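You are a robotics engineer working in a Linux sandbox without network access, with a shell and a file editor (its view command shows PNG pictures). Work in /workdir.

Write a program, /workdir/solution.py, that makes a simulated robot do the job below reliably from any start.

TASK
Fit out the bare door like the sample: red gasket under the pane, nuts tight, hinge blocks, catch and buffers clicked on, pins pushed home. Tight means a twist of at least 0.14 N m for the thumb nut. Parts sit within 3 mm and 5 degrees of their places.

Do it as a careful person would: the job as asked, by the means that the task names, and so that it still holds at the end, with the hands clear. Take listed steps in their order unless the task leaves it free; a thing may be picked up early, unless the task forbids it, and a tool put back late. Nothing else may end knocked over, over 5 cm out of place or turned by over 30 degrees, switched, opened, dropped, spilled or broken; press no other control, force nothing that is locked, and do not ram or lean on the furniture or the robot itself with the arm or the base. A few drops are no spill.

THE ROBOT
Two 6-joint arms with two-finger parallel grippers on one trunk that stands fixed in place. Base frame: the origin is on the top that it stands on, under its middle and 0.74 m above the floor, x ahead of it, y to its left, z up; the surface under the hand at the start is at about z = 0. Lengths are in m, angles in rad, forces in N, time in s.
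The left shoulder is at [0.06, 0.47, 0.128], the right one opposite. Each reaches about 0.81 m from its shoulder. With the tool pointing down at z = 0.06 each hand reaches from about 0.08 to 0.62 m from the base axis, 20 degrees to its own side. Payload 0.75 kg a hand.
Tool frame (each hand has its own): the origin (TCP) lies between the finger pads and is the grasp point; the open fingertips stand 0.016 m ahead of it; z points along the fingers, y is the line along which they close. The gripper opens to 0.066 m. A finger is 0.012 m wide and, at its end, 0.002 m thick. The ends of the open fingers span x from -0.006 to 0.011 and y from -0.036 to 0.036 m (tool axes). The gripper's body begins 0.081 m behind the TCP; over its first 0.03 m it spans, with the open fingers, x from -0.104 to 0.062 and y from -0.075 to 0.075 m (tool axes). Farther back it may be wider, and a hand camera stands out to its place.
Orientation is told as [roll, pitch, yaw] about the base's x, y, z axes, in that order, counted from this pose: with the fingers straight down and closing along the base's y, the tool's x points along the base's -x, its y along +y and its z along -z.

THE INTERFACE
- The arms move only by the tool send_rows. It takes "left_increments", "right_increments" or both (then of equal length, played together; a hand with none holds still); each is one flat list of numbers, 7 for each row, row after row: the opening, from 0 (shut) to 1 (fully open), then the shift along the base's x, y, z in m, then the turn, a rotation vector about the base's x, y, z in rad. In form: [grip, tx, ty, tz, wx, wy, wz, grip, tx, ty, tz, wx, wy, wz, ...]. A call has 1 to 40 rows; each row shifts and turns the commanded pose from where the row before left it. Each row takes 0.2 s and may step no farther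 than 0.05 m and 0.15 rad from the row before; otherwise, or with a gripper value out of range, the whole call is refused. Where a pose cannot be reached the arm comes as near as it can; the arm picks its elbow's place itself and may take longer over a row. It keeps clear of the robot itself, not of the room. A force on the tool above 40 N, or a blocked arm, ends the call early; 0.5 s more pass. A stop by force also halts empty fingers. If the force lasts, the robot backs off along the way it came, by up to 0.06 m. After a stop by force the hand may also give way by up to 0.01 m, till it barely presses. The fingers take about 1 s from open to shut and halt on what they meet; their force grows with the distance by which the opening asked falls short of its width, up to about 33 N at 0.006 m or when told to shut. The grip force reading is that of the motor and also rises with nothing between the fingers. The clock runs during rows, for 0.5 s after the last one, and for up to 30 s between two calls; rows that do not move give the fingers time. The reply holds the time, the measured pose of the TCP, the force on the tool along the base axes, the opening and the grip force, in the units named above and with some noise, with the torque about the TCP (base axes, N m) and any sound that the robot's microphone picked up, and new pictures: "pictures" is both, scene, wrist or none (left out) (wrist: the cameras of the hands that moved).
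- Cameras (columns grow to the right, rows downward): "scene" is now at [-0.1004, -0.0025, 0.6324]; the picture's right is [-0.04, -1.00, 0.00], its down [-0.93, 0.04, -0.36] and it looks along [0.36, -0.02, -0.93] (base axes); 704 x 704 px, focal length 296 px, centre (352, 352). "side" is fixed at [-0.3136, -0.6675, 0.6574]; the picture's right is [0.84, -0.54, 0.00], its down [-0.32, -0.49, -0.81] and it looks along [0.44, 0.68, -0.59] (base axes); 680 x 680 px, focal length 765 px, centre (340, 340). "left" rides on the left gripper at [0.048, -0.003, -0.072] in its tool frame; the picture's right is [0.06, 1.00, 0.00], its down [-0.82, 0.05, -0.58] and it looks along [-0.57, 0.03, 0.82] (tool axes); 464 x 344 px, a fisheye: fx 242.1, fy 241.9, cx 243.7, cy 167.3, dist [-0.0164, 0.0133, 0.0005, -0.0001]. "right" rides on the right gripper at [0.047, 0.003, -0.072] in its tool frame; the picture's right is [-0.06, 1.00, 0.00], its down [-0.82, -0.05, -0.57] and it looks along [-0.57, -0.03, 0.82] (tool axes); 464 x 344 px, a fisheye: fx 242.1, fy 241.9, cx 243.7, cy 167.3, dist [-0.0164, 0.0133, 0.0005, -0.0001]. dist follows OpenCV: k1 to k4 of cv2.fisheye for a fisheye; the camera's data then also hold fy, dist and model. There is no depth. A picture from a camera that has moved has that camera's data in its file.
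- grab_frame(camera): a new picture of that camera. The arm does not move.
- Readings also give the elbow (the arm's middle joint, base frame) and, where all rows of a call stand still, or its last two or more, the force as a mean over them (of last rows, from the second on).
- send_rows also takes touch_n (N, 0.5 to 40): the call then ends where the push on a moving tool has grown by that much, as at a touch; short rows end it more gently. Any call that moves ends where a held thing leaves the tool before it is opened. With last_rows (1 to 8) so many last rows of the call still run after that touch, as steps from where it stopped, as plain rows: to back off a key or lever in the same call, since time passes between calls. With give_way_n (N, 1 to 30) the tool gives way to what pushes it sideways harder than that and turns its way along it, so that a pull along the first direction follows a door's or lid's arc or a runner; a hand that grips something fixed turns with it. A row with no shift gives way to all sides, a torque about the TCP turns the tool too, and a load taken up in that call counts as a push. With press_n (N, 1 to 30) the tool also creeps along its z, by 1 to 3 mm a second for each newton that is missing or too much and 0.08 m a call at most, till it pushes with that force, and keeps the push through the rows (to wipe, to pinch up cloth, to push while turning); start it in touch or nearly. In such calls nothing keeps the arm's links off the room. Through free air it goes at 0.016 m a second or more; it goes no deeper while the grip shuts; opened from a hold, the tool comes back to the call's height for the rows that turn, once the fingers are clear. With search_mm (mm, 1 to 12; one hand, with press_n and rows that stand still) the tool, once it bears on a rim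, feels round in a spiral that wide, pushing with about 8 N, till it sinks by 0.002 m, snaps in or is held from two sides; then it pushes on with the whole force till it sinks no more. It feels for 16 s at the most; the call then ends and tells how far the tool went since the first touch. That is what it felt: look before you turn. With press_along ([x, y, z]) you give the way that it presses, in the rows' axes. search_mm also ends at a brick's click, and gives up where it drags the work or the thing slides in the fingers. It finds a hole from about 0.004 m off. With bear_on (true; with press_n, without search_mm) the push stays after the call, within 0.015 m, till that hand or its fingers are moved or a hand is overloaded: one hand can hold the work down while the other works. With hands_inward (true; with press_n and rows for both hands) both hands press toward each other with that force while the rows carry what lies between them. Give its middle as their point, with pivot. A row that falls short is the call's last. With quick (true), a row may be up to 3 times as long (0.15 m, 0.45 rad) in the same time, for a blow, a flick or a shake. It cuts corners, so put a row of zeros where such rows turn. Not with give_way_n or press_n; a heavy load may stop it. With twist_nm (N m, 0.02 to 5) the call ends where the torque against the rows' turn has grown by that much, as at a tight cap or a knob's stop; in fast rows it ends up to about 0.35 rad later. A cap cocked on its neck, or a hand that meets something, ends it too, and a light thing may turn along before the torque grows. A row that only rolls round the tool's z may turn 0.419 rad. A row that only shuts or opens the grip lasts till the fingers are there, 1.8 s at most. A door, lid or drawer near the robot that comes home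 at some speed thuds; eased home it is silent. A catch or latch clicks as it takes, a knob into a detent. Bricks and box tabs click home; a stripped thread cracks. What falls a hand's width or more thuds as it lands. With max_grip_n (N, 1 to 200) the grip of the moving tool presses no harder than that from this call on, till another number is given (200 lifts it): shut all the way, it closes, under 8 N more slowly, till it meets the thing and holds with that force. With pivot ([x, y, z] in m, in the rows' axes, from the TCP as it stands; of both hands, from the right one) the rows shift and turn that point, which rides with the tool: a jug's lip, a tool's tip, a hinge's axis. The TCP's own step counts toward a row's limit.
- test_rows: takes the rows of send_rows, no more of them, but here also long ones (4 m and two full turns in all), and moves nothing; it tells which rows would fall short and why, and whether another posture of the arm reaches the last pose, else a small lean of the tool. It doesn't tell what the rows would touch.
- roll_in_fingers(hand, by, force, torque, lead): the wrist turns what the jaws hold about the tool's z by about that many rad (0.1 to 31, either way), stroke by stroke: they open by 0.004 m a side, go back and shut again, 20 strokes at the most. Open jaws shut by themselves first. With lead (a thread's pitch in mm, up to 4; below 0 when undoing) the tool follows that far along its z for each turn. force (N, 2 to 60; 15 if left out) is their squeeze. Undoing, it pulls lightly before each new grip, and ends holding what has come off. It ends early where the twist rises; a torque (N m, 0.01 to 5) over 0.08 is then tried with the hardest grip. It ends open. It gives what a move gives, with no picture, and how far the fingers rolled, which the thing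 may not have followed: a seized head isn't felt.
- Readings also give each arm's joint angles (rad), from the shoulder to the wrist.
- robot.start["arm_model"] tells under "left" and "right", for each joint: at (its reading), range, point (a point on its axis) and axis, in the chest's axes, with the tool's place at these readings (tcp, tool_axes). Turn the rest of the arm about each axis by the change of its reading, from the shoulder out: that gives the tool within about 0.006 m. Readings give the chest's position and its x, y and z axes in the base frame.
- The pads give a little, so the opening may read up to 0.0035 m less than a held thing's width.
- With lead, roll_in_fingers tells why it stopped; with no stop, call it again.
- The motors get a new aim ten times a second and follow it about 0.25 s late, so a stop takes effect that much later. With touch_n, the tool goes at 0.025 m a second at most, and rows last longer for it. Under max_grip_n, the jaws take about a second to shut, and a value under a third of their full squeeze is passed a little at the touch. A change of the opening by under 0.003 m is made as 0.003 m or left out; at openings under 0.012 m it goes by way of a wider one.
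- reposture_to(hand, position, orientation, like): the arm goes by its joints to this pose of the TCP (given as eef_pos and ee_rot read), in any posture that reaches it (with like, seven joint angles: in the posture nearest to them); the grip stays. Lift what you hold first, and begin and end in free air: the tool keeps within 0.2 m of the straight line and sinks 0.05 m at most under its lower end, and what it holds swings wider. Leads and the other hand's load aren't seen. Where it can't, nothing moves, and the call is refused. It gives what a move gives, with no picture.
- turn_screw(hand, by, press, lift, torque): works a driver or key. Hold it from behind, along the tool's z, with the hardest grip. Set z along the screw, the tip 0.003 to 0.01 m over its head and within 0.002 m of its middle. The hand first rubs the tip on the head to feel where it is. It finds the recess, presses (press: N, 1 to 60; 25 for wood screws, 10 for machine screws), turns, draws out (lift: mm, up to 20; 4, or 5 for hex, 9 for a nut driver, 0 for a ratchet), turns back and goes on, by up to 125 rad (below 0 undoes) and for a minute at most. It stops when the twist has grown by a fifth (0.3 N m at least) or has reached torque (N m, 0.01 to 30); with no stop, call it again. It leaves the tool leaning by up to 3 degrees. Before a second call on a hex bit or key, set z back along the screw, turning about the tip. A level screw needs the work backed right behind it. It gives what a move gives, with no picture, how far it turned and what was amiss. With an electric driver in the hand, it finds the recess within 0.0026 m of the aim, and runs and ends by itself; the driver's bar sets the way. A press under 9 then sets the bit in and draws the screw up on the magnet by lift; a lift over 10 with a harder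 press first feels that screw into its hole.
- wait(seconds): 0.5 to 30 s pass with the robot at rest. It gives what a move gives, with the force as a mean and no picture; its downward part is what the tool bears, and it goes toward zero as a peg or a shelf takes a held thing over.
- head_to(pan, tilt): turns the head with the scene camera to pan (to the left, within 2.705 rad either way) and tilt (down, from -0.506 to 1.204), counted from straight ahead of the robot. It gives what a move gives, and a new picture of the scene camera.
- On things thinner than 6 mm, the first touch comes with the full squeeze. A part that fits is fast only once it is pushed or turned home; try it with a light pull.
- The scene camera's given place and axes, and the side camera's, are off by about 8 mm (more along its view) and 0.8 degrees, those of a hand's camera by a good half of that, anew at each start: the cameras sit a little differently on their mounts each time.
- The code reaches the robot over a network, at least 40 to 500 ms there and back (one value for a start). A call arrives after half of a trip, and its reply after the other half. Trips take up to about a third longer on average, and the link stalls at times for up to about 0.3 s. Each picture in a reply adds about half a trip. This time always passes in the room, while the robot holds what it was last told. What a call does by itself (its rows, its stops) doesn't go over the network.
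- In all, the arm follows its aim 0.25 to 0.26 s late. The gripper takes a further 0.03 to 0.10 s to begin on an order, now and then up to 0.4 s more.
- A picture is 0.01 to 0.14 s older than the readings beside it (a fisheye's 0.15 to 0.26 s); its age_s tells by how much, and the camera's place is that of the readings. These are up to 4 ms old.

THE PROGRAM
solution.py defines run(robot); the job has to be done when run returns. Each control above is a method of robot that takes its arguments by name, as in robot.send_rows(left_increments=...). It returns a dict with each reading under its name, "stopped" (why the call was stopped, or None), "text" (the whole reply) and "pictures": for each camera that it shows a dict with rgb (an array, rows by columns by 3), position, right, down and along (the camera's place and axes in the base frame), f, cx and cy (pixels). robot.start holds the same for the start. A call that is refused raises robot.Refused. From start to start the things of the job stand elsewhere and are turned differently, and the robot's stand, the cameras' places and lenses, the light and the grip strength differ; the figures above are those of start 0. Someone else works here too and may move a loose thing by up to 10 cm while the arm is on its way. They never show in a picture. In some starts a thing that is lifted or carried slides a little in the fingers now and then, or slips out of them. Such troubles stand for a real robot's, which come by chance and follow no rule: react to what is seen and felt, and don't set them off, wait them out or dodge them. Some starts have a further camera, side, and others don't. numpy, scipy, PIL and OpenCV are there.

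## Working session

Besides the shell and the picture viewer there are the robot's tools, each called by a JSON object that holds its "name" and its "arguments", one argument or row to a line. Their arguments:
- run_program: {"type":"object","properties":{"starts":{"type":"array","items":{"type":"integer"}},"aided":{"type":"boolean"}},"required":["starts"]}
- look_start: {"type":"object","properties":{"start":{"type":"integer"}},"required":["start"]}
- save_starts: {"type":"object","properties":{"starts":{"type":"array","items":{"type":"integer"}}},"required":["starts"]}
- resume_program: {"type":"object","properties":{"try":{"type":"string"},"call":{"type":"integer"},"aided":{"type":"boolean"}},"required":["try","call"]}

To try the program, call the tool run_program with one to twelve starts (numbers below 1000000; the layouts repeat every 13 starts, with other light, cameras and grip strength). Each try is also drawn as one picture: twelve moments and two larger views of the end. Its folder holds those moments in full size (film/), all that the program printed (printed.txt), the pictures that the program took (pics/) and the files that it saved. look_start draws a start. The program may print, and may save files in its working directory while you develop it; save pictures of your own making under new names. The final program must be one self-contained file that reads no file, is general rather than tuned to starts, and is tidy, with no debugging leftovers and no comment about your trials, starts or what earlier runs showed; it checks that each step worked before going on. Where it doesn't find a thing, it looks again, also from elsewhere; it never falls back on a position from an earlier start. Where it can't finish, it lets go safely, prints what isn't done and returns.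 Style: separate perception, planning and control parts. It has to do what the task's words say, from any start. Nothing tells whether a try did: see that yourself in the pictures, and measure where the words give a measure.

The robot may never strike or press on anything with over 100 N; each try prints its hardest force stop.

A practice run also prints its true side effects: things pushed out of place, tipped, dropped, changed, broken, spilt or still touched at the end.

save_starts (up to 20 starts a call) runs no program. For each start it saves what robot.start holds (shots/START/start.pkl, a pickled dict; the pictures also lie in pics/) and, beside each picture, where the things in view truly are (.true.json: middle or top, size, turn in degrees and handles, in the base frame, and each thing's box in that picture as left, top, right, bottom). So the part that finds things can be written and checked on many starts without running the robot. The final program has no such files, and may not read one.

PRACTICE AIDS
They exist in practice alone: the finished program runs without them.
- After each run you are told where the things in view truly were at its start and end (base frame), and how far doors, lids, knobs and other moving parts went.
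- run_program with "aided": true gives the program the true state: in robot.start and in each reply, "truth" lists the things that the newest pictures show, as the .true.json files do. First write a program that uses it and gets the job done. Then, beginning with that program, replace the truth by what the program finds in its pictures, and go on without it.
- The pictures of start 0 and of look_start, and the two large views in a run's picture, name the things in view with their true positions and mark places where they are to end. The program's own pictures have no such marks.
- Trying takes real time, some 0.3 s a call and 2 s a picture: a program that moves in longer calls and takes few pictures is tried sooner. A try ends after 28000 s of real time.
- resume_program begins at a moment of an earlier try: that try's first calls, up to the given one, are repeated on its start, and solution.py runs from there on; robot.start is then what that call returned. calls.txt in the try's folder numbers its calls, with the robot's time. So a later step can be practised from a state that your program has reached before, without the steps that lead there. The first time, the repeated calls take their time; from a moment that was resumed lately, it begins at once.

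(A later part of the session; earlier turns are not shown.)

```bash
cd /workdir; ls; wc -l src/*.py; cat src/10_base.py
```

```text
exp
old
pics
py
runs
shots
solution.py
src
start0
tools
view
  212 src/10_base.py
  279 src/20_view.py
  123 src/30_calib.py
  122 src/35_parts.py
  188 src/40_plan.py
  189 src/50_control.py
  307 src/60_skills.py
 1420 total
"""Fit out the bare housing door like the sample.

Perception  finds the door and the parts in pictures, and learns from the door's rim and from the
            fingers where each hand and its camera truly are.
Planning    chooses the hand, its turn and a free spot to pass a part over.
Control     moves the soft arms to true poses, and picks, places, screws and pushes.

Poses are 4 x 4 matrices. The door's frame has x along the door, y toward its hinges and z up from the bench.
"""
from copy import copy
from dataclasses import dataclass, replace

import cv2
import numpy as np
from scipy.spatial.transform import Rotation

cv2.setNumThreads(1)

SIDES = ("left", "right")
UP = np.array([0.0, 0.0, 1.0])


class Trouble(Exception):
    """A step did not work out."""


# ======================================================================================================
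# Geometry
# ======================================================================================================

def turn_matrix(vector):
    return cv2.Rodrigues(np.asarray(vector, float))[0]


def turn_vector(matrix):
    return Rotation.from_matrix(matrix).as_rotvec()


def frame(place=(0, 0, 0), turn=(0, 0, 0)):
    """A pose from a place and either a rotation vector or a rotation matrix."""
    pose = np.eye(4)
    pose[:3, :3] = turn if np.ndim(turn) == 2 else turn_matrix(turn)
    pose[:3, 3] = place
    return pose


def flat(x, y, z=0.0, yaw=0.0):
    return frame((x, y, z), (0, 0, yaw))


def inverse(pose):
    return frame(-pose[:3, :3].T @ pose[:3, 3], pose[:3, :3].T)


def apply(pose, points):
    return np.asarray(points) @ pose[:3, :3].T + pose[:3, 3]


def raised(pose, height):
    return frame((0, 0, height)) @ pose


def nudged(pose, twist):
    """The pose shifted and turned about its own origin, along the outer axes."""
    return frame(pose[:3, 3] + twist[:3], turn_matrix(twist[3:]) @ pose[:3, :3])


def gap(start, goal):
    """The twist that nudges start to goal."""
    return np.r_[goal[:3, 3] - start[:3, 3], turn_vector(goal[:3, :3] @ start[:3, :3].T)]


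def yaw_of(pose):
    return np.arctan2(pose[1, 0], pose[0, 0])


def wrap(angle, period=2 * np.pi):
    return (angle + period / 2) % period - period / 2


def length(vector):
    return np.linalg.norm(vector, axis=-1)


def unit(vectors):
    return vectors / (length(vectors)[..., None] + 1e-12)


def slopes(function, at, step=1e-6):
    """A function's value and its Jacobian."""
    value = function(at)
    return value, np.stack([(function(at + step * e) - value) / step for e in np.eye(len(at))], 1)


FINGERS_DOWN = frame(turn=np.diag([-1.0, 1.0, -1.0]))


def hand_pose(x, y, z, yaw):
    """Fingers straight down; the camera looks along the heading yaw."""
    return flat(x, y, z, yaw) @ FINGERS_DOWN


class Chain:
    """The joints of one arm, as its motors read them."""

    MOVING = [0, 1, 3, 4, 5, 6]

    def __init__(self, start, side):
        model, chest = start["arm_model"][side], np.array(start["chest position"])
        self.zero = np.array(model["at"])[self.MOVING]
        self.points = np.array(model["point"])[self.MOVING] + chest
        self.axes = unit(np.array(model["axis"])[self.MOVING])
        self.limits = np.array(model["range"])[self.MOVING]
        axes = Rotation.from_matrix(np.array(model["tool_axes"]).T).as_matrix()
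        self.tool = frame(np.array(model["tcp"]) + chest, axes)
        self.shoulder = self.points[1]

    def walk(self, joints):
        """The tool's pose and its Jacobian."""
        turn, shift, points, axes = np.eye(3), np.zeros(3), [], []
        for point, axis, angle in zip(self.points, self.axes, joints - self.zero):
            points.append(turn @ point + shift)
            axes.append(turn @ axis)
            turn = turn @ turn_matrix(axis * angle)
            shift = points[-1] - turn @ point
        pose = frame(shift, turn) @ self.tool
        return pose, np.vstack([np.cross(axes, pose[:3, 3] - np.array(points)).T, np.array(axes).T])

    def pose(self, joints):
        return self.walk(joints)[0]

    def solve(self, goal, joints):
        """The joints, near the given ones, that bring the tool to the goal or close to it."""
        joints = np.array(joints, float)
        for _ in range(40):
            pose, jacobian = self.walk(joints)
            error = gap(pose, goal)
            if np.abs(error).max() < 1e-6:
                break
            step = np.linalg.solve(jacobian.T @ jacobian + 1e-6 * np.eye(6), jacobian.T @ error)
            joints += step / max(1.0, np.abs(step).max() / 0.4)
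            joints[2] = max(joints[2], 0.3)
        return joints


# ======================================================================================================
# What the things look like
# ======================================================================================================

DOOR_HALF = np.array([0.125, 0.07])
WINDOW_HALF = np.array([0.05, 0.02])
FLOOR_Z, RIM_Z, STUD_Z = 0.002, 0.0145, 0.032
TIP = 0.016                 # the fingertips stand this far ahead of the TCP
FULL_OPENING = 0.066

# Straight edges of a finger's outline in the tool frame, y from its inner face: tip, back and ridge.
FINGER_EDGES = 1e-3 * np.array([[[6.0, -0.3, 19.6], [-3.0, 0.13, 13.3]],
                                [[-3.0, 0.33, 11.4], [-21.6, 5.52, -38.9]],
                                [[8.7, 2.97, 13.2], [15.9, 18.9, -23.2]]])


@dataclass(frozen=True)
class Kind:
    """A kind of part. Its frame lies in the middle of its foot, with x along its length."""
    name: str
    paint: str
    size: tuple
    tips: float             # how far above its foot the fingertips stand when they hold it
    rest: float = 0.0       # the height of its foot on its wooden rack, if it has one
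    round: bool = False
    layers: tuple = ((1, 0), (1, 1))    # the scale and the relative height of the sections that show

    @property
    def bodies(self):
        """The corners of the convex bodies that make up its outline."""
        half, height = np.array(self.size[:2]) / 2, self.size[2]
        angles = np.linspace(0, 2 * np.pi, 32, endpoint=False)
        circle = np.c_[np.cos(angles), np.sin(angles)]
        if self.name == "pin":
            return [np.vstack([np.c_[np.full(32, x), circle * radius + [0, half[1]]] for x in ends])
                    for radius, ends in ((half[1], (-PIN_HEAD / 2, PIN_HEAD / 2)), (0.0028, (PIN_HEAD / 2, PIN_TIP)))]
        ring = (circle if self.round else np.array([[1, 1], [-1, 1], [-1, -1], [1, -1]])) * half
        return [np.vstack([np.c_[ring * scale, np.full(len(ring), share * height)] for scale, share in self.layers])]

    def lying_on(self, ground):
        """Its height and tilt on a ground of this paint."""
        if ground == "wood":
            return frame((0, 0, self.rest))
        return frame((0, 0, GROUNDS[ground]), (0, PIN_DROOP * (self.name == "pin"), 0))


GROUNDS = {"mat": 0.0, "steel": FLOOR_Z, "green": 0.012}    # heights of the bench, the door's floor and its pane
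PIN_HEAD, PIN_TIP = 0.012, 0.044    # a pin's frame lies under the middle of its head, x toward its tip
PIN_DROOP = 0.08                    # the tilt of a pin that lies on a flat ground

GASKET = Kind("gasket", "red", (0.116, 0.052, 0.004), 0.0, rest=0.016)
PANE = Kind("pane", "green", (0.116, 0.052, 0.006), 0.001, rest=0.016)
BAR = Kind("glazing bar", "blue", (0.104, 0.020, 0.008), 0.002)
NUT = Kind("thumb nut", "brass", (0.020, 0.020, 0.014), 0.004, round=True, layers=((1, 0.95), (1, 1)))
BLOCK = Kind("hinge block", "black", (0.024, 0.018, 0.033), 0.016)
CATCH = Kind("catch", "white", (0.036, 0.014, 0.018), 0.006)
BUFFER = Kind("buffer", "black", (0.015, 0.015, 0.018), 0.007, round=True, layers=((1, 0), (1, 0.8), (0.8, 1)))
PIN = Kind("hinge pin", "chrome", (0.050, 0.012, 0.012), 0.002, rest=0.014)
KINDS = (GASKET, PANE, BAR, NUT, BLOCK, CATCH, BUFFER, PIN)


@dataclass(eq=False)
class Part:
    """A loose part, and the paint of the ground that it lies on."""
    kind: Kind
    pose: np.ndarray
    ground: str
```

```bash
cd /workdir; cat src/20_view.py src/30_calib.py
```

```text
# ======================================================================================================
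# Perception: pictures
# ======================================================================================================

class View:
    """A picture with its lens, the pose it was taken from, and its colours sorted by paint."""

    def __init__(self, picture):
        self.rgb = picture["rgb"].astype(np.float32)
        self.focal = np.array([picture["f"], picture.get("fy", picture["f"])])
        self.centre = np.array([picture["cx"], picture["cy"]])
        self.fisheye = np.array(picture["dist"]) if picture.get("model") == "fisheye" else None
        axes = np.array([picture["right"], picture["down"], picture["along"]]).T
        self.pose = frame(picture["position"], Rotation.from_matrix(axes).as_matrix())
        self.clear = np.ones(self.rgb.shape[:2], np.float32)    # 0 where the robot's own fingers are
        self.paints = {}

    def project(self, points, pose=None):
        pose = self.pose if pose is None else pose
        local = (np.asarray(points) - pose[:3, 3]) @ pose[:3, :3]
        if self.fisheye is None:
            return local[..., :2] / np.maximum(local[..., 2:], 1e-3) * self.focal + self.centre
        radius = length(local[..., :2]) + 1e-12
        angle = np.arctan2(radius, local[..., 2])
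        bent = angle * np.polyval(np.r_[self.fisheye[::-1], 1], np.minimum(angle, 1.5) ** 2)
        return local[..., :2] * (bent / radius)[..., None] * self.focal + self.centre

    def shows(self, pixels, margin=3):
        size = np.array(self.rgb.shape[1::-1])
        return np.all((pixels > margin) & (pixels < size - 1 - margin), axis=-1)

    @staticmethod
    def sample(image, pixels):
        grid = np.clip(pixels, -9, 9999).reshape(len(pixels), -1, 2).astype(np.float32)
        values = cv2.remap(image, grid[..., 0], grid[..., 1], cv2.INTER_LINEAR)
        return values.reshape(pixels.shape[:-1] + image.shape[2:])

    def paint(self, name):
        """Where the picture shows this paint, from 0 to 1."""
        if not self.paints:
            self.paints = sort_paints(self.rgb)
        return self.paints[name]

    def level(self, name):
        """An image that falls where one steps off a thing of this paint."""
        red, green, blue = np.moveaxis(self.rgb, -1, 0)
        if name == "chrome":
            return self.rgb.min(-1) - self.rgb.max(-1)
        return {"steel": red, "white": red, "black": -green, "brass": 2 * red - blue, "blue": blue - green,
                "red": red - green, "green": green - np.maximum(red, blue)}[name]

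    def trace(self, pixels, normals, reach, paint, beyond=None):
        """Follow each outward normal to where the paint ends. Gives these pixels and which were found."""
        steps = np.arange(-reach - 5, reach + 5.01, 0.5)
        across = normals[:, ::-1] * [1, -1]
        line = pixels[:, None] + steps[None, :, None] * normals[:, None]

        def profile(image):
            return sum(self.sample(image, line + k * across[:, None]) for k in (-1, 0, 1)) / 3

        def window(values, first, last):
            return np.mean([values[:, spots + k] for k in range(first, last + 1)], 0)

        spots = np.arange(10, len(steps) - 10)
        inner = profile(self.paint(paint))
        outer = profile(self.paint(beyond)) if beyond else 1 - inner
        level = profile(np.ascontiguousarray(self.level(paint)))
        fall = window(level, -2, -1) - window(level, 1, 2)
        fitting = np.minimum(1, 2.5 * window(inner, -6, -1)) * window(outer, 4, 8)
        merit = np.where(fitting > 0.7, np.clip(fall, 0, None) ** 0.5, 0) / (1 + (steps[spots] / reach) ** 2)
        rows, best = np.arange(len(pixels)), merit.argmax(1)
        near = spots[best][:, None] + np.arange(-5, 5)
        drop = np.maximum(level[rows[:, None], near] - level[rows[:, None], near + 1], 0)
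        drop = np.maximum(drop - 0.4 * drop.max(1, keepdims=True), 0) + 1e-9
        found = pixels + ((drop * (steps[near] + 0.25)).sum(1) / drop.sum(1))[:, None] * normals
        clear = np.minimum(self.sample(self.clear, found), self.sample(self.clear, found + 2 * normals)) > 0.99
        return found, (merit.max(1) > 0) & (fall[rows, best] > 8) & self.shows(found) & clear

    def outline(self, kind, pose):
        """The convex outline, in pixels, of a part at this pose."""
        return cv2.convexHull(self.project(apply(pose, np.vstack(kind.bodies))).astype(np.float32))[:, 0]

    def without(self, kind, pose):
        """This view with a part blanked out."""
        view = copy(self)
        cover = cv2.fillConvexPoly(np.zeros_like(self.clear), np.round(self.outline(kind, pose)).astype(np.int32), 1)
        view.clear = self.clear * (1 - cv2.dilate(cover, np.ones((7, 7), np.uint8)))
        return view

    def normals(self, points, along, outward, pose=None):
        """Pixels of points on edges, and the edges' outward normals in the picture."""
        pixels = self.project(points, pose)
        normals = unit((self.project(points + 1e-4 * along, pose) - pixels)[:, ::-1] * [1, -1])
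        side = np.sum(normals * (self.project(points + 1e-4 * outward, pose) - pixels), 1)
        return pixels, normals * np.where(side < 0, -1, 1)[:, None]


def sort_paints(rgb):
    """Masks of the paints on the bench, judged against the green of its mat."""
    red, green, blue = np.moveaxis(cv2.GaussianBlur(rgb, (0, 0), 0.7), -1, 0)
    greenness = (green - red) / (green + red + 8)
    blueness = (blue - green) / (blue + green + 8)
    matlike = (greenness > 0.1) & (greenness < 0.42) & (blueness > -0.22) & (blueness < -0.02) & (green > 55)
    enough = matlike.sum() > 300
    mat_green = np.median(green[matlike]) if enough else 125.0
    mat_greenness = np.median(greenness[matlike]) if enough else 0.25
    mat_blueness = np.median(blueness[matlike]) if enough else -0.12
    greenish = greenness > 0.55 * mat_greenness
    blue_paint = (blueness > 0.1) & (greenness > 0.1) & (blue > 0.45 * mat_green)
    green_paint = greenish & (blueness < mat_blueness - 0.11) & (green > 0.4 * mat_green)
    black = (green < 0.42 * mat_green) | (~greenish & (green < 0.9 * mat_green))
    warm = (greenness < 0.08) & (red - blue > 0.16 * red + 8)
    red_paint = (greenness < -0.16) & (red - green > 1.2 * (green - blue) + 8)
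    grey = ~greenish & ~warm & ~blue_paint
    masks = {"mat": greenish & ~blue_paint & ~green_paint & (green > 0.36 * mat_green),
             "steel": grey & (green > 0.55 * mat_green),
             "white": ~greenish & ~blue_paint & (green > 0.6 * mat_green) & (red - blue < 0.25 * red + 8),
             "black": black & ~warm & ~blue_paint & ~green_paint,
             "chrome": grey,
             "wood": warm & ~red_paint,
             "brass": (warm & ~red_paint) | (grey & (green > 1.15 * mat_green)),
             "red": red_paint,
             "blue": blue_paint,
             "green": green_paint}
    return {name: mask.astype(np.float32) for name, mask in masks.items()}


def bench_grid(centre, half, cell):
    """Points of a level grid: rows run along x, columns along y."""
    x, y = (c + np.arange(-round(h / cell), round(h / cell) + 1) * cell for c, h in zip(centre, half))
    return np.stack(np.meshgrid(x, y, [0.0], indexing="ij"), -1)[:, :, 0]


def door_edges(window):
    """Points on the door's rim, and on its window: places, directions, outward normals, side numbers."""
    rows = []
    outlines = [(DOOR_HALF, RIM_Z, 1, 0.002)] + [(WINDOW_HALF, FLOOR_Z, -1, 0.005)] * window
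    for half, height, facing, corner in outlines:
        for axis in (0, 1):
            for sign in (1, -1):
                along, outward = np.eye(3)[1 - axis], np.eye(3)[axis] * sign
                number = rows[-1][-1] + 1 if rows else 0
                for s in np.arange(corner - half[1 - axis], half[1 - axis] - corner + 1e-9, 0.002):
                    place = outward * half[axis] + along * s + UP * height
                    rows.append(np.r_[place, along, outward * facing, number])
    rows = np.array(rows)
    return rows[:, :3], rows[:, 3:6], rows[:, 6:9], rows[:, 9].astype(int)


def search_door(view, centre, reach, yaws):
    """The door's likeliest pose within reach of centre, and how much of its rim was seen (0 to 1)."""
    cell = 0.002
    grid = bench_grid(centre, np.array(reach) + 0.16, cell)
    pixels = view.project(grid + UP * RIM_Z)
    steel, mat = (view.sample(view.paint(name), pixels) for name in ("steel", "mat"))
    points, _, outward, _ = door_edges(window=False)
    best = (-1.0, None)
    for yaw in yaws:
        score = -0.5
        for image, offset in ((steel - mat, -0.005), (mat - steel, 0.005)):
            template = np.zeros((161, 161), np.float32)
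            cells = np.round(apply(flat(0, 0, 0, yaw), points + offset * outward) / cell).astype(int) + 80
            np.add.at(template, (cells[:, 0], cells[:, 1]), 0.5 / len(points))
            score = score + 0.25 + cv2.matchTemplate(image, template, cv2.TM_CCORR)
        row, column = np.unravel_index(score.argmax(), score.shape)
        if score.max() > best[0]:
            best = (score.max(), flat(*grid[row + 80, column + 80, :2], 0, yaw))
    return best[1], best[0]


def finger_edges(width):
    """Points on the outline of both fingers in the tool frame, as door_edges gives them."""
    rows = []
    for sign in (-1, 1):
        for (a, b), count, outward in zip(FINGER_EDGES, (6, 24, 20), ((0, -1, 0), (0, -1, 0), (1, 0, 0))):
            mirror, number = np.array([1, sign, 1]), rows[-1][-1] + 1 if rows else 0
            for s in np.linspace(0, 1, count):
                place = (a + s * (b - a) + [0, width / 2, 0]) * mirror
                rows.append(np.r_[place, unit(b - a) * mirror, outward * mirror, number])
    rows = np.array(rows)
    return rows[:, :3], rows[:, 3:6], rows[:, 6:9], rows[:, 9].astype(int)


def finger_cover(view, mount, width):
    """1 where a hand's camera sees past the fingers, 0 on them and on the hand behind them."""
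    clear = cv2.circle(np.zeros(view.rgb.shape[:2], np.uint8), view.centre.astype(int).tolist(), 245, 1, -1)
    _, back, ridge = FINGER_EDGES
    knuckle = 1e-3 * np.array([[18, 25, -31], [23, 28, -37], [23, 200, -38], [-20, 200, -80]])
    corners = np.vstack([back[::-1], [[-0.0013, 0, TIP], [0.0082, 0, TIP]], ridge, knuckle,
                         [[-0.04, 0, -0.08], [-0.04, -width / 2, -0.062], [-0.025, 0.006, -0.048]]])
    outline = np.vstack([np.linspace(a, b, 8) for a, b in zip(corners, np.roll(corners, -1, 0))])
    for sign in (-1, 1):
        pixels = view.project((outline + [0, width / 2, 0]) * [1, sign, 1], mount)
        cv2.fillPoly(clear, [np.round(pixels).astype(np.int32)], 0)
    return cv2.erode(clear, np.ones((3, 3), np.uint8)).astype(np.float32)


def robust_fit(misfit, groups, mean, covariance, start, blur):
    """Most likely values for edge misfits (pixels) and a Gaussian prior; also their covariance.

    All points share an unknown bias, and each group another one; points far off count for little."""
    count, biases = len(mean), groups.max() + 2
    member = np.c_[np.eye(biases - 1)[groups], np.ones(len(groups))]
    prior = np.diag(np.r_[np.zeros(count), np.full(biases - 1, 0.3 ** -2), 0.6 ** -2])
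    prior[:count, :count] = np.linalg.inv(covariance)
    values, centre = np.r_[start, np.zeros(biases)], np.r_[mean, np.zeros(biases)]
    for scale in (2 * blur, blur, blur):
        errors, jacobian = misfit(values[:count])
        errors, jacobian = errors + member @ values[count:], np.hstack([jacobian, member])
        weights = 1 / (scale ** 2 + errors ** 2)
        information = jacobian.T @ (jacobian * weights[:, None]) + prior
        values = values - np.linalg.solve(information, jacobian.T @ (weights * errors) + prior @ (values - centre))
    return values[:count], np.linalg.inv(information)[:count, :count], misfit(values[:count])[0] + values[-1]


def part_edges(kind, eye):
    """Points on a part's outline as seen from a place in its own frame, as door_edges gives them."""
    bodies = kind.bodies
    ahead = unit(np.vstack(bodies).mean(0) - eye)
    across = np.linalg.svd(ahead[None])[2][1:]

    def flatten(points):
        return (1e3 * ((points - eye) @ across.T) / ((points - eye) @ ahead)[..., None]).astype(np.float32)

    hulls = [body[cv2.convexHull(flatten(body), returnPoints=False)[:, 0]] for body in bodies]
    rows, spacing = [], max(0.0007, kind.size[1] / 30)
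    for number, hull in enumerate(hulls):
        others = [flatten(other) for other in hulls if other is not hull]
        for a, b in zip(hull, np.roll(hull, -1, 0)):
            count = max(1, int(length(b - a) / spacing))
            shares = (np.arange(count) + 0.5) / count
            direction = flatten(b) - flatten(a)
            group = 8 * number + int(np.round(np.arctan2(*direction) / (np.pi / 4))) % 8
            for point in a + shares[:, None] * (b - a):
                if all(cv2.pointPolygonTest(other, flatten(point).tolist(), True) < -8 for other in others):
                    rows.append(np.r_[point, unit(b - a), point - bodies[number].mean(0), group])
    rows = np.array(rows)
    return rows[:, :3], rows[:, 3:6], rows[:, 6:9], rows[:, 9].astype(int)


@dataclass
class Fit:
    """Values at which a model's edges fall where a picture shows them."""
    values: np.ndarray
    covariance: np.ndarray
    surprise: float         # their squared distance from the prior, in its own spreads
    shown: np.ndarray       # how many points of each side are in clear view
    support: np.ndarray     # how many of them agree

    @property
    def share(self):
        return self.support.sum() / max(self.shown.sum(), 1)


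def fit_edges(view, edges, camera_of, mean, covariance, paint, beyond, reaches, least):
    """Fit values, for which camera_of gives the camera's pose in the model's frame. None if it is not seen."""
    points, along, outward, groups = edges
    values = mean
    for reach in reaches:
        pixels, normals = view.normals(points, along, outward, camera_of(values))
        found, seen = view.trace(pixels, normals, reach, paint, beyond)
        if seen.sum() < least:
            return None

        def misfit(at):
            camera = camera_of(at)
            errors, by_twist = slopes(lambda twist: np.sum(
                (view.project(points[seen], nudged(camera, twist)) - found[seen]) * normals[seen], 1), np.zeros(6))
            return errors, by_twist @ slopes(lambda x: gap(camera, camera_of(x)), at)[1]

        values, narrowed, errors = robust_fit(misfit, groups[seen], mean, covariance, values, max(0.5, reach / 6))
    close = np.abs(errors) < 1.4
    if close.sum() < max(least, 0.6 * len(close)):
        return None
    in_view = view.shows(pixels) & (view.sample(view.clear, pixels + 2 * normals) > 0.99)
    return Fit(values, narrowed, (values - mean) @ np.linalg.solve(covariance, values - mean),
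               *(np.bincount(some, minlength=groups.max() + 1) for some in (groups[in_view], groups[seen][close])))


# ======================================================================================================
# Perception: where the hands, their cameras and the door truly are
# ======================================================================================================

class Calibration:
    """A Kalman filter over each arm's joint errors, its camera's mount, the door's pose and that of a part."""

    OFFSETS, SAG, MOUNT, DRIFT = slice(0, 6), 6, slice(7, 13), slice(13, 19)
    ARM_SPREAD = np.r_[0.02, 0.015, 0.015, 0.04, 0.04, 0.04, 0.01, [0.005] * 3, [0.007] * 3,
                       [0.0006] * 3, [0.003] * 3]
    DOOR, PART = np.arange(38, 41), np.arange(41, 44)

    def __init__(self, start):
        self.chains = {side: Chain(start, side) for side in SIDES}
        self.slots = {side: np.arange(19) + 19 * i for i, side in enumerate(SIDES)}
        self.mounts = {side: inverse(read_pose(start, side)) @ View(start["pictures"][side]).pose for side in SIDES}
        self.state = np.zeros(44)
        self.covariance = np.diag(np.r_[self.ARM_SPREAD, self.ARM_SPREAD, np.ones(6)] ** 2)
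        self.window_open = True

    @property
    def door(self):
        return self.place(self.DOOR)

    def place(self, thing):
        x, y, yaw = self.state[thing]
        return flat(x, y, 0, yaw)

    def assume(self, thing, pose, spread, turn):
        """Begin anew with the door or a part at about this pose."""
        self.state[thing] = pose[0, 3], pose[1, 3], yaw_of(pose)
        self.covariance[thing] = self.covariance[:, thing] = 0
        self.doubt(thing, spread, turn)

    def doubt(self, thing, spread, turn):
        self.covariance[thing, thing] += np.array([spread, spread, turn]) ** 2

    def travelled(self, side, joint_change):
        """The small posture-bound part of the error is forgotten as the arm moves on."""
        keep = np.exp(-length(joint_change * [1, 1, 1, 1, 1, 0.3]) / 0.6 - 0.01)
        drift = self.slots[side][self.DRIFT]
        self.state[drift] *= keep
        self.covariance[drift] *= keep
        self.covariance[:, drift] *= keep
        self.covariance[drift, drift] += (1 - keep ** 2) * self.ARM_SPREAD[self.DRIFT] ** 2

    def joint_errors(self, own, joints):
        stretch = np.sin(joints[1] + 0.2) + np.sin(joints[1] + joints[2]) - 1.5
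        return own[self.OFFSETS] + own[self.SAG] * stretch * np.eye(6)[1]

    def tool(self, side, joints, own=None):
        own = self.state[self.slots[side]] if own is None else own
        return nudged(self.chains[side].pose(joints + self.joint_errors(own, joints)), own[self.DRIFT])

    def mount(self, side, own=None):
        own = self.state[self.slots[side]] if own is None else own
        return nudged(self.mounts[side], own[self.MOUNT])

    def camera(self, side, joints):
        return self.tool(side, joints) @ self.mount(side)

    def joints_for(self, side, goal, near):
        """The joint readings at which the tool truly stands at the goal."""
        own = self.state[self.slots[side]]
        true = self.chains[side].solve(nudged(goal, -own[self.DRIFT]), near + self.joint_errors(own, near))
        return true - self.joint_errors(own, true - self.joint_errors(own, near))

    def adopt(self, slots, values, covariance):
        """Take over sharper values for some slots of the state, and let the rest follow."""
        spread = self.covariance[np.ix_(slots, slots)]
        gain = self.covariance[:, slots] @ np.linalg.inv(spread)
        self.state = self.state + gain @ (values - self.state[slots])
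        self.covariance = self.covariance - gain @ (spread - covariance) @ gain.T
        self.covariance = (self.covariance + self.covariance.T) / 2

    def learn(self, view, slots, edges, camera_of, *looks, plausible=lambda fit: True):
        """Fit some slots of the state to a picture. None if it does not show what is expected."""
        fit = fit_edges(view, edges, camera_of, self.state[slots], self.covariance[np.ix_(slots, slots)], *looks)
        self.last = fit  #DEV
        if fit is None or fit.surprise > 50 or not plausible(fit):
            return None
        self.adopt(slots, fit.values, fit.covariance)
        return fit

    def learn_fingers(self, view, side, width):
        return self.learn(view, self.slots[side][self.MOUNT], finger_edges(width),
                          lambda twist: nudged(self.mounts[side], twist), "black", None, (30, 20, 10, 5, 3), 60)

    def seen_from(self, side, joints, thing, lie=np.eye(4)):
        """The slots on which the camera's pose in a thing's frame depends, and that pose as their function."""
        def camera_of(values):
            camera = self.tool(side, joints, values[:19]) @ self.mount(side, values[:19])
            return inverse(flat(*values[19:21], 0, values[21]) @ lie) @ camera

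        return np.r_[self.slots[side], thing], camera_of

    def learn_roughly(self, side, joints, seen):
        """Take in that the door seems to stand at about this pose to a hand's camera."""
        slots, camera_of = self.seen_from(side, joints, self.DOOR)
        camera, spread = self.camera(side, joints), self.covariance[np.ix_(slots, slots)]
        error, rates = slopes(lambda values: gap(seen, camera @ inverse(camera_of(values)))[[0, 1, 5]], self.state[slots])
        gain = spread @ rates.T @ np.linalg.inv(rates @ spread @ rates.T + np.diag([0.004, 0.004, 0.03]) ** 2)
        self.adopt(slots, self.state[slots] - gain @ error, spread - gain @ rates @ spread)

    def learn_door(self, view, side, joints, reaches=(8, 4, 3)):
        def whole(fit):
            return not np.any((fit.shown[:4] >= 25) & (fit.support[:4] < 0.15 * fit.shown[:4]))

        slots, camera_of = self.seen_from(side, joints, self.DOOR)
        return self.learn(view, slots, door_edges(self.window_open), camera_of, "steel", "mat", reaches, 30,
                          plausible=whole)

    def learn_part(self, view, side, joints, kind, ground):
        slots, camera_of = self.seen_from(side, joints, self.PART, kind.lying_on(ground))
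        edges = part_edges(kind, camera_of(self.state[slots])[:3, 3])
        return self.learn(view, slots, edges, camera_of, kind.paint, None, (6, 3, 2), 0.25 * len(edges[0]))


def read_pose(reply, side):
    turn = Rotation.from_euler("xyz", reply[side + "_ee_rot"]).as_matrix()
    return frame(reply[side + "_eef_pos"], turn) @ FINGERS_DOWN
```

```bash
cd /workdir; cat src/35_parts.py src/40_plan.py
```

```text
# ======================================================================================================
# Perception: the loose parts and the bench
# ======================================================================================================

def footprints(view, kind, centre, half, cell, height):
    """Outlines on the bench, in m, of the spots above which a thing of this paint and height may stand."""
    grid = bench_grid(centre, half, cell)
    image = view.paint(kind.paint) * view.clear
    levels = {PIN: (0.5,), NUT: (0.9,)}.get(kind, (0.1, 0.5, 0.9))
    cover = 1.0
    for level in levels:
        pixels = view.project(grid + UP * (height + level * kind.size[2]))
        cover = np.minimum(cover, view.sample(image, pixels) * view.shows(pixels, 0))
    mask = (cover > 0.4).astype(np.uint8)
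    bridge = max(1, int((0.006 if kind in (GASKET, PANE) else 0.002) / cell / 2)) * 2 + 1
    mask = cv2.morphologyEx(mask, cv2.MORPH_CLOSE, np.ones((bridge, bridge), np.uint8))
    contours, _ = cv2.findContours(mask, cv2.RETR_EXTERNAL, cv2.CHAIN_APPROX_NONE)
    return [grid[contour[:, 0, 1], contour[:, 0, 0], :2] for contour in contours if len(contour) > 8]


def head_first(middle, outline):
    """The frame of a pin, from the pose of its middle and its outline."""
    local = apply(inverse(middle), np.c_[outline, np.zeros(len(outline))])
    ends = [np.ptp(local[sign * local[:, 0] > 0.008, 1]) for sign in (-1, 1)]
    return middle @ flat(0, 0, 0, 0 if ends[0] > ends[1] else np.pi) @ flat((PIN_HEAD - PIN.size[0]) / 2, 0)


def ground_round(view, kind, pose, grounds):
    """The paint that surrounds a part in the picture, or None if it is none of the grounds."""
    hull = view.outline(kind, pose)
    ring = np.vstack([np.linspace(a, b, 2 + int(length(b - a)))[1:] for a, b in zip(hull, np.roll(hull, -1, 0))])
    ring = ring + 5 * unit(ring - hull.mean(0))
    clear = view.sample(view.clear, ring) * view.shows(ring, 0)
    shares = [np.sum(view.sample(view.paint(ground), ring) * clear) / (clear.sum() + 1) for ground in grounds]
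    return grounds[np.argmax(shares)] if max(shares) > 0.35 and sum(shares) > 0.55 else None


def spot_parts(view, kind, centre, half, grounds=("mat",)):
    """The parts of a kind that a picture shows within a rectangle, roughly placed, the best match first."""
    grounds = [ground for ground in grounds + ("wood",) * bool(kind.rest) if ground != kind.paint]
    blur = length(view.pose[:3, 3] - np.r_[centre, 0]) / view.focal[0]
    cell, found = float(np.clip(blur / 2, 0.0005, 0.001)), []
    glare = 1.6 * blur * (kind.paint in ("white", "chrome"))
    for ground in grounds:
        lie = kind.lying_on(ground)
        for outline in footprints(view, kind, centre, np.array(half) + kind.size[0] / 2, cell, lie[2, 3]):
            middle, sides, angle = cv2.minAreaRect((1e3 * outline).astype(np.float32))
            size = np.array(kind.size[:2])
            misfit = length((np.sort(sides)[::-1] / 1e3 + cell - glare - size) / (0.0012 + blur + 0.04 * size))
            if misfit < 2.2:
                pose = flat(*np.array(middle) / 1e3, 0, np.radians(angle) + np.pi / 2 * (sides[1] > sides[0]))
                pose = (head_first(pose, outline) if kind is PIN else pose) @ lie
                if ground_round(view, kind, pose, grounds) == ground:
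                    found.append((misfit, Part(kind, pose, ground)))
    return [part for _, part in sorted(found, key=lambda entry: entry[0])]


def fit_pose(view, kind, pose, spread, reaches=(5, 3, 2)):
    """How a part truly lies, as a twist along its own axes from the pose where it is thought to be."""
    def camera_of(twist):
        return inverse(pose @ nudged(np.eye(4), twist)) @ view.pose

    edges = part_edges(kind, camera_of(np.zeros(6))[:3, 3])
    spread = np.r_[spread[:5], 1e-4 if kind.round else spread[5]]
    return fit_edges(view, edges, camera_of, np.zeros(6), np.diag(spread ** 2), kind.paint, None, reaches,
                     0.12 * len(edges[0]))


def on_door(door, points, margin=0.0):
    return np.all(np.abs(apply(inverse(door), points)[..., :2]) < DOOR_HALF + margin, axis=-1)


class Bench:
    """What the head's camera shows: the loose parts and the stand of the sample."""

    CENTRE, HALF = (0.19, 0.0), (0.29, 0.48)

    def __init__(self, picture, door):
        view = View(picture)
        self.camera = self.true_camera(view, door)
        self.parts = []
        self.update(picture, door)
        view.pose = self.camera
        self.stand = self.find_stand(view, door)

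    @staticmethod
    def true_camera(view, door):
        """The camera's pose, corrected by the door's rim."""
        seen = search_door(view, door[:2, 3], (0.04, 0.04), yaw_of(door) + np.radians(np.arange(-4, 5)))[0]
        rough = frame((door - seen)[:3, 3]) @ view.pose
        fit = fit_edges(view, door_edges(window=False), lambda twist: inverse(door) @ nudged(rough, twist), np.zeros(6),
                        np.diag([0.008, 0.008, 0.02, 0.015, 0.015, 0.03]) ** 2, "steel", "mat", (5, 3, 2), 100)
        return nudged(rough, fit.values) if fit else rough

    def patches(self, view, paint, height):
        """The points on the bench, patch by patch, above which a paint shows at some height."""
        grid = bench_grid(self.CENTRE, self.HALF, 0.002)
        mask = (view.sample(view.paint(paint), view.project(grid + UP * height)) > 0.5).astype(np.uint8)
        count, labels = cv2.connectedComponents(cv2.morphologyEx(mask, cv2.MORPH_OPEN, np.ones((3, 3), np.uint8)))
        return [grid[labels == label] for label in range(1, count)]

    def find_stand(self, view, door):
        """The front edge (x) and the two sides (y) of the white stand behind the door."""
        points = np.vstack([patch for patch in self.patches(view, "white", RIM_Z) if len(patch) > 1500])
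        behind = (points[:, 0] > door[0, 3] + 0.05) & (np.abs(points[:, 1] - door[1, 3]) < 0.3)
        points = points[behind & ~on_door(door, points, 0.008)]
        if len(points) < 500:
            return door[0, 3] + 0.13, door[1, 3] - 0.2, door[1, 3] + 0.2
        front = np.percentile(points[:, 0], 1)
        return front, *np.percentile(points[points[:, 0] < front + 0.04, 1], (1, 99))

    def update(self, picture, door):
        """List the parts beside the door. Pins are too thin to be made out from here, but their cradle is not."""
        view = View(picture)
        view.pose = self.camera
        parts = [part for kind in KINDS if kind is not PIN for part in spot_parts(view, kind, self.CENTRE, self.HALF)]
        for patch in self.patches(view, "wood", 0.004):
            if all(65 < side < 125 for side in cv2.minAreaRect((1e3 * patch[:, :2]).astype(np.float32))[1]):
                parts += [Part(PIN, frame(patch.mean(0)) @ PIN.lying_on("wood"), "wood") for _ in range(2)]
        self.parts = [part for part in parts if not on_door(door, part.pose[:3, 3])]


# ======================================================================================================
# Planning
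# ======================================================================================================

@dataclass(frozen=True, eq=False)
class Seat:
    """Where a part belongs, in the door's frame."""
    kind: Kind
    place: tuple
    entry: float = 0.0          # how far short of its place the part first meets its guides
    yaws: tuple = (0, np.pi)    # the turns at which it may be brought in, the better ones first

    def pose(self, yaw=None):
        return flat(*self.place, self.yaws[0] if yaw is None else yaw)

    def __str__(self):
        return f"{self.kind.name} at ({1e3 * self.place[0]:.0f}, {1e3 * self.place[1]:.0f}) mm on the door"


ACROSS = (np.pi / 2, -np.pi / 2)
SLANTED = (np.pi / 4, -np.pi / 4, 3 * np.pi / 4, -3 * np.pi / 4)
ANY = tuple(np.radians(np.arange(0, 360, 30)))

SEATS = (Seat(GASKET, (0, 0, 0.002), 0.008), Seat(PANE, (0, 0, 0.006), 0.005),
         *(Seat(BAR, (0, v, 0.012), 0.020) for v in (0.031, -0.031)),
         *(Seat(NUT, (u, v, 0.020), 0.012, ANY) for u in (0.036, -0.036) for v in (0.031, -0.031)),
         *(Seat(BLOCK, (u, 0.052, 0.002), 0.007) for u in (-0.098, 0.098)),
         Seat(CATCH, (0, -0.057, 0.002), 0.007),
         *(Seat(BUFFER, (u, v, 0.002), 0.009, yaws + SLANTED)
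           for u in (0.104, -0.104) for v, yaws in ((0, (0, np.pi)), (-0.052, ACROSS))),
         *(Seat(PIN, (u, 0.052, 0.020), PIN_TIP - PIN_HEAD / 2, (yaw,)) for u, yaw in ((-0.08, np.pi), (0.08, 0))))

REACH = 0.565               # from the shoulder to the wrist, seen from above
WRIST = 0.2                 # from the wrist to the TCP
CARRY_Z = 0.085             # the TCP's height on its way
PAD_X = 0.003               # the middle of the pads in the tool frame

# Points on the widest parts of the hand, in the tool frame: its rail, its bracket and its camera.
HULL = 1e-3 * np.array([[x, y, -81] for x in (-30, 16, 62) for y in (-75, -38, 0, 38, 75)]
                       + [[x, y, z] for x, z in ((-104, -81), (-67, -81), (75, -60)) for y in (-20, 20)])


@dataclass(frozen=True)
class Grasp:
    """A way to hold a part: turned about the upright, and leaning about the line along which the fingers close."""
    kind: Kind
    turn: float = 0.0
    lean: float = 0.0

    @property
    def crosswise(self):
        """Whether the fingers hold other sides than those that stay free on the door."""
        return not self.kind.round and abs(np.sin(self.turn)) > 0.5

    @property
    def width(self):
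        if self.kind is PIN:
            return 0.006
        return self.kind.size[0 if (self.kind is CATCH) != self.crosswise else 1]

    @property
    def opening(self):
        return min(self.width + 0.014, FULL_OPENING)

    @property
    def final(self):
        """Whether the part can go to its seat in this grasp."""
        return not self.crosswise and (not self.lean or self.kind in (GASKET, PANE, BAR))

    @property
    def tool(self):
        """The tool's pose in the part's frame. A pin is held by its shaft, its tip under the camera."""
        along, yaw = {PIN: (0.015, np.pi), CATCH: (0, np.pi / 2)}.get(self.kind, (0, 0))
        pads = flat(along, 0, self.kind.tips + 0.005 * abs(self.lean), yaw + self.turn) @ frame(turn=(0, self.lean, 0))
        return pads @ FINGERS_DOWN @ frame((0 if self.kind is NUT else -PAD_X, 0, -TIP))


def grasps_of(kind):
    turns = ANY if kind.round else (0, np.pi) + ACROSS if kind in (BLOCK, CATCH) else (0,) if kind is PIN else (0, np.pi)
    return [Grasp(kind, turn, lean) for turn in turns for lean in (0, 0.3, -0.3, 0.55, -0.55)]


def hover(pose, height=CARRY_Z):
    return raised(pose, height - pose[2, 3])


def reaches(arm, pose):
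    """Whether the pose lies within the arm's length and the turn of its wrist."""
    return (length(apply(pose, (0, 0, -WRIST))[:2] - arm.chain.shoulder[:2]) < REACH
            and abs(arm.joints_for(pose)[5]) < 2.85)


def stand_clearance(stand, pose):
    """How far the hand keeps from the sloping stand and the sample on it."""
    front, right, left = stand
    x, y, z = apply(pose, HULL).T
    return np.max([(z - 0.075 - 1.19 * (x - front)) / 1.55, right - y, y - left], axis=0).min()


def awkwardness(arm, stand, pose):
    """The cost of a pose: near the stand, the mast or the arm's own foot, or with far to turn. Infinite if barred."""
    room = stand_clearance(stand, pose)
    if room < 0.004 or not reaches(arm, pose):
        return np.inf
    hull = apply(pose, HULL)[:, :2]
    rooms = np.array([room, length(hull).min() - 0.02, length(hull - arm.chain.shoulder[:2]).min() - 0.06])
    return 60 * np.maximum(0.025 - rooms, 0).sum() + 0.15 * abs(arm.joints_for(pose)[5] - arm.joints[5])


def crowding(view, part, grasp):
    """The share of the ground under the open fingers that other things take up in a picture."""
    steps = np.linspace(0, 0.02, 9)
    spots = np.array([(x, sign * (grasp.opening / 2 - 0.003 + step), TIP)
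                      for step in steps for x in (-0.007, -0.002, 0.003, 0.008, 0.013) for sign in (-1, 1)])
    spots = apply(part.pose @ grasp.tool, spots) * [1, 1, 0] + UP * (part.pose[2, 3] + 0.003)
    pixels = view.project(spots)
    free = np.maximum(view.sample(view.paint(part.ground), pixels), view.sample(view.paint("mat"), pixels))
    known = view.sample(view.without(part.kind, part.pose).clear, pixels) * view.shows(pixels)
    return np.average((1 - free) * known, weights=np.repeat(np.linspace(3, 0.5, len(steps)), 10))


def plan_route(arm, stand, goal, opening, height=CARRY_Z):
    """Poses that lead over the things on the bench to above the goal; None if the arm cannot get down to it."""
    here = arm.pose
    lift = [hover(here, height)] if here[2, 3] < height - 0.01 else []
    open_spot = np.array([0.2, np.sign(arm.chain.shoulder[1]) * 0.22, 0.14])
    detour = [hover(here, max(here[2, 3], 0.12)), frame(open_spot, here[:3, :3]), frame(open_spot, goal[:3, :3]),
              hover(goal, 0.12)]
    margin = [goal] + [frame((x, y, -0.01)) @ goal for x, y in 0.004 * np.array([(1, 1), (-1, 1), (-1, -1), (1, -1)])]
    if length((goal - here)[:2, 3]) < 0.01 and length(gap(here, goal)[3:]) < 0.1:
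        lift = []
    for route in (lift + [hover(goal, height)], detour + [hover(goal, height)]):
        path = arm.path(route, 0.04, 0.3)
        if (min(stand_clearance(stand, arm.chain.pose(joints)) for joints in path[len(path) // 4:]) > 0
                and arm.can_follow(route + margin, opening)):
            return route
    return None


def best_of(arm, stand, options, opening, height=CARRY_Z):
    """The cheapest of (choice, tool pose, extra cost) that the arm gets to, and the route; None if there is none."""
    costs = [awkwardness(arm, stand, pose) + extra for _, pose, extra in options]
    for index in np.argsort(costs)[:16]:
        choice, pose, _ = options[index]
        route = np.isfinite(costs[index]) and plan_route(arm, stand, pose, opening(choice), height)
        if route:
            return choice, route
    return None


def plan_grasp(arm, stand, part, view=None, height=CARRY_Z):
    options = [(grasp, part.pose @ grasp.tool,
                3 * (not grasp.final) + 4 * abs(grasp.lean) + (15 * crowding(view, part, grasp) if view else 0))
               for grasp in grasps_of(part.kind)]
    return best_of(arm, stand, options, lambda grasp: grasp.opening, height)


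def plan_seating(arm, stand, door, seat, held):
    """The turn at which a part that lies so in the hand is brought to its seat, and the route there."""
    options = [(yaw, door @ seat.pose(yaw) @ inverse(held), 1.5 * (seat.kind is BUFFER and yaw in SLANTED))
               for yaw in seat.yaws]
    if seat.kind is PIN:    # the hand goes as far as the block
        options = [(yaw, door @ seat.pose(yaw) @ flat(-0.014, 0) @ inverse(held), 0) for yaw in seat.yaws]
    return best_of(arm, stand, options, lambda _: Grasp(seat.kind).opening)


def passing_seat(kind, door, arms):
    """A spot between the glazing bars where one hand can lay a part for another."""
    def stretch(u):
        return max(length(apply(door, (u, 0, 0))[:2] - arm.chain.shoulder[:2]) for arm in arms)

    middle = min(np.linspace(-1, 1, 9) * (0.014 if kind in (PIN, BLOCK) else 0.03), key=stretch)
    return Seat(kind, (middle, 0, GROUNDS["green"]), 0, (0, np.pi) if kind in (PIN, CATCH) else ACROSS)


def plan_hold(arm, stand, spot, other):
    """A pose, leaning away from the other hand's pose, at which the shut fingers press on a spot; and the route."""
    away = unit((spot - other[:3, 3]) * [1, 1, 0])
    options = []
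    for lean in (0.5, 0.65):
        for yaw in ANY:
            pose = frame(spot, lean * np.cross(UP, away)) @ hand_pose(0, 0, 0, yaw) @ frame((-PAD_X, 0, -TIP))
            hull = apply(pose, HULL)
            apart = length(hull[:, None] - apply(other, HULL)).min()
            options.append((pose, pose, 100 * max(0.06 - apart, 0) + 200 * max(0.05 - hull[:, 2].min(), 0) + lean))
    return best_of(arm, stand, options, lambda _: 0, 0.11)
```

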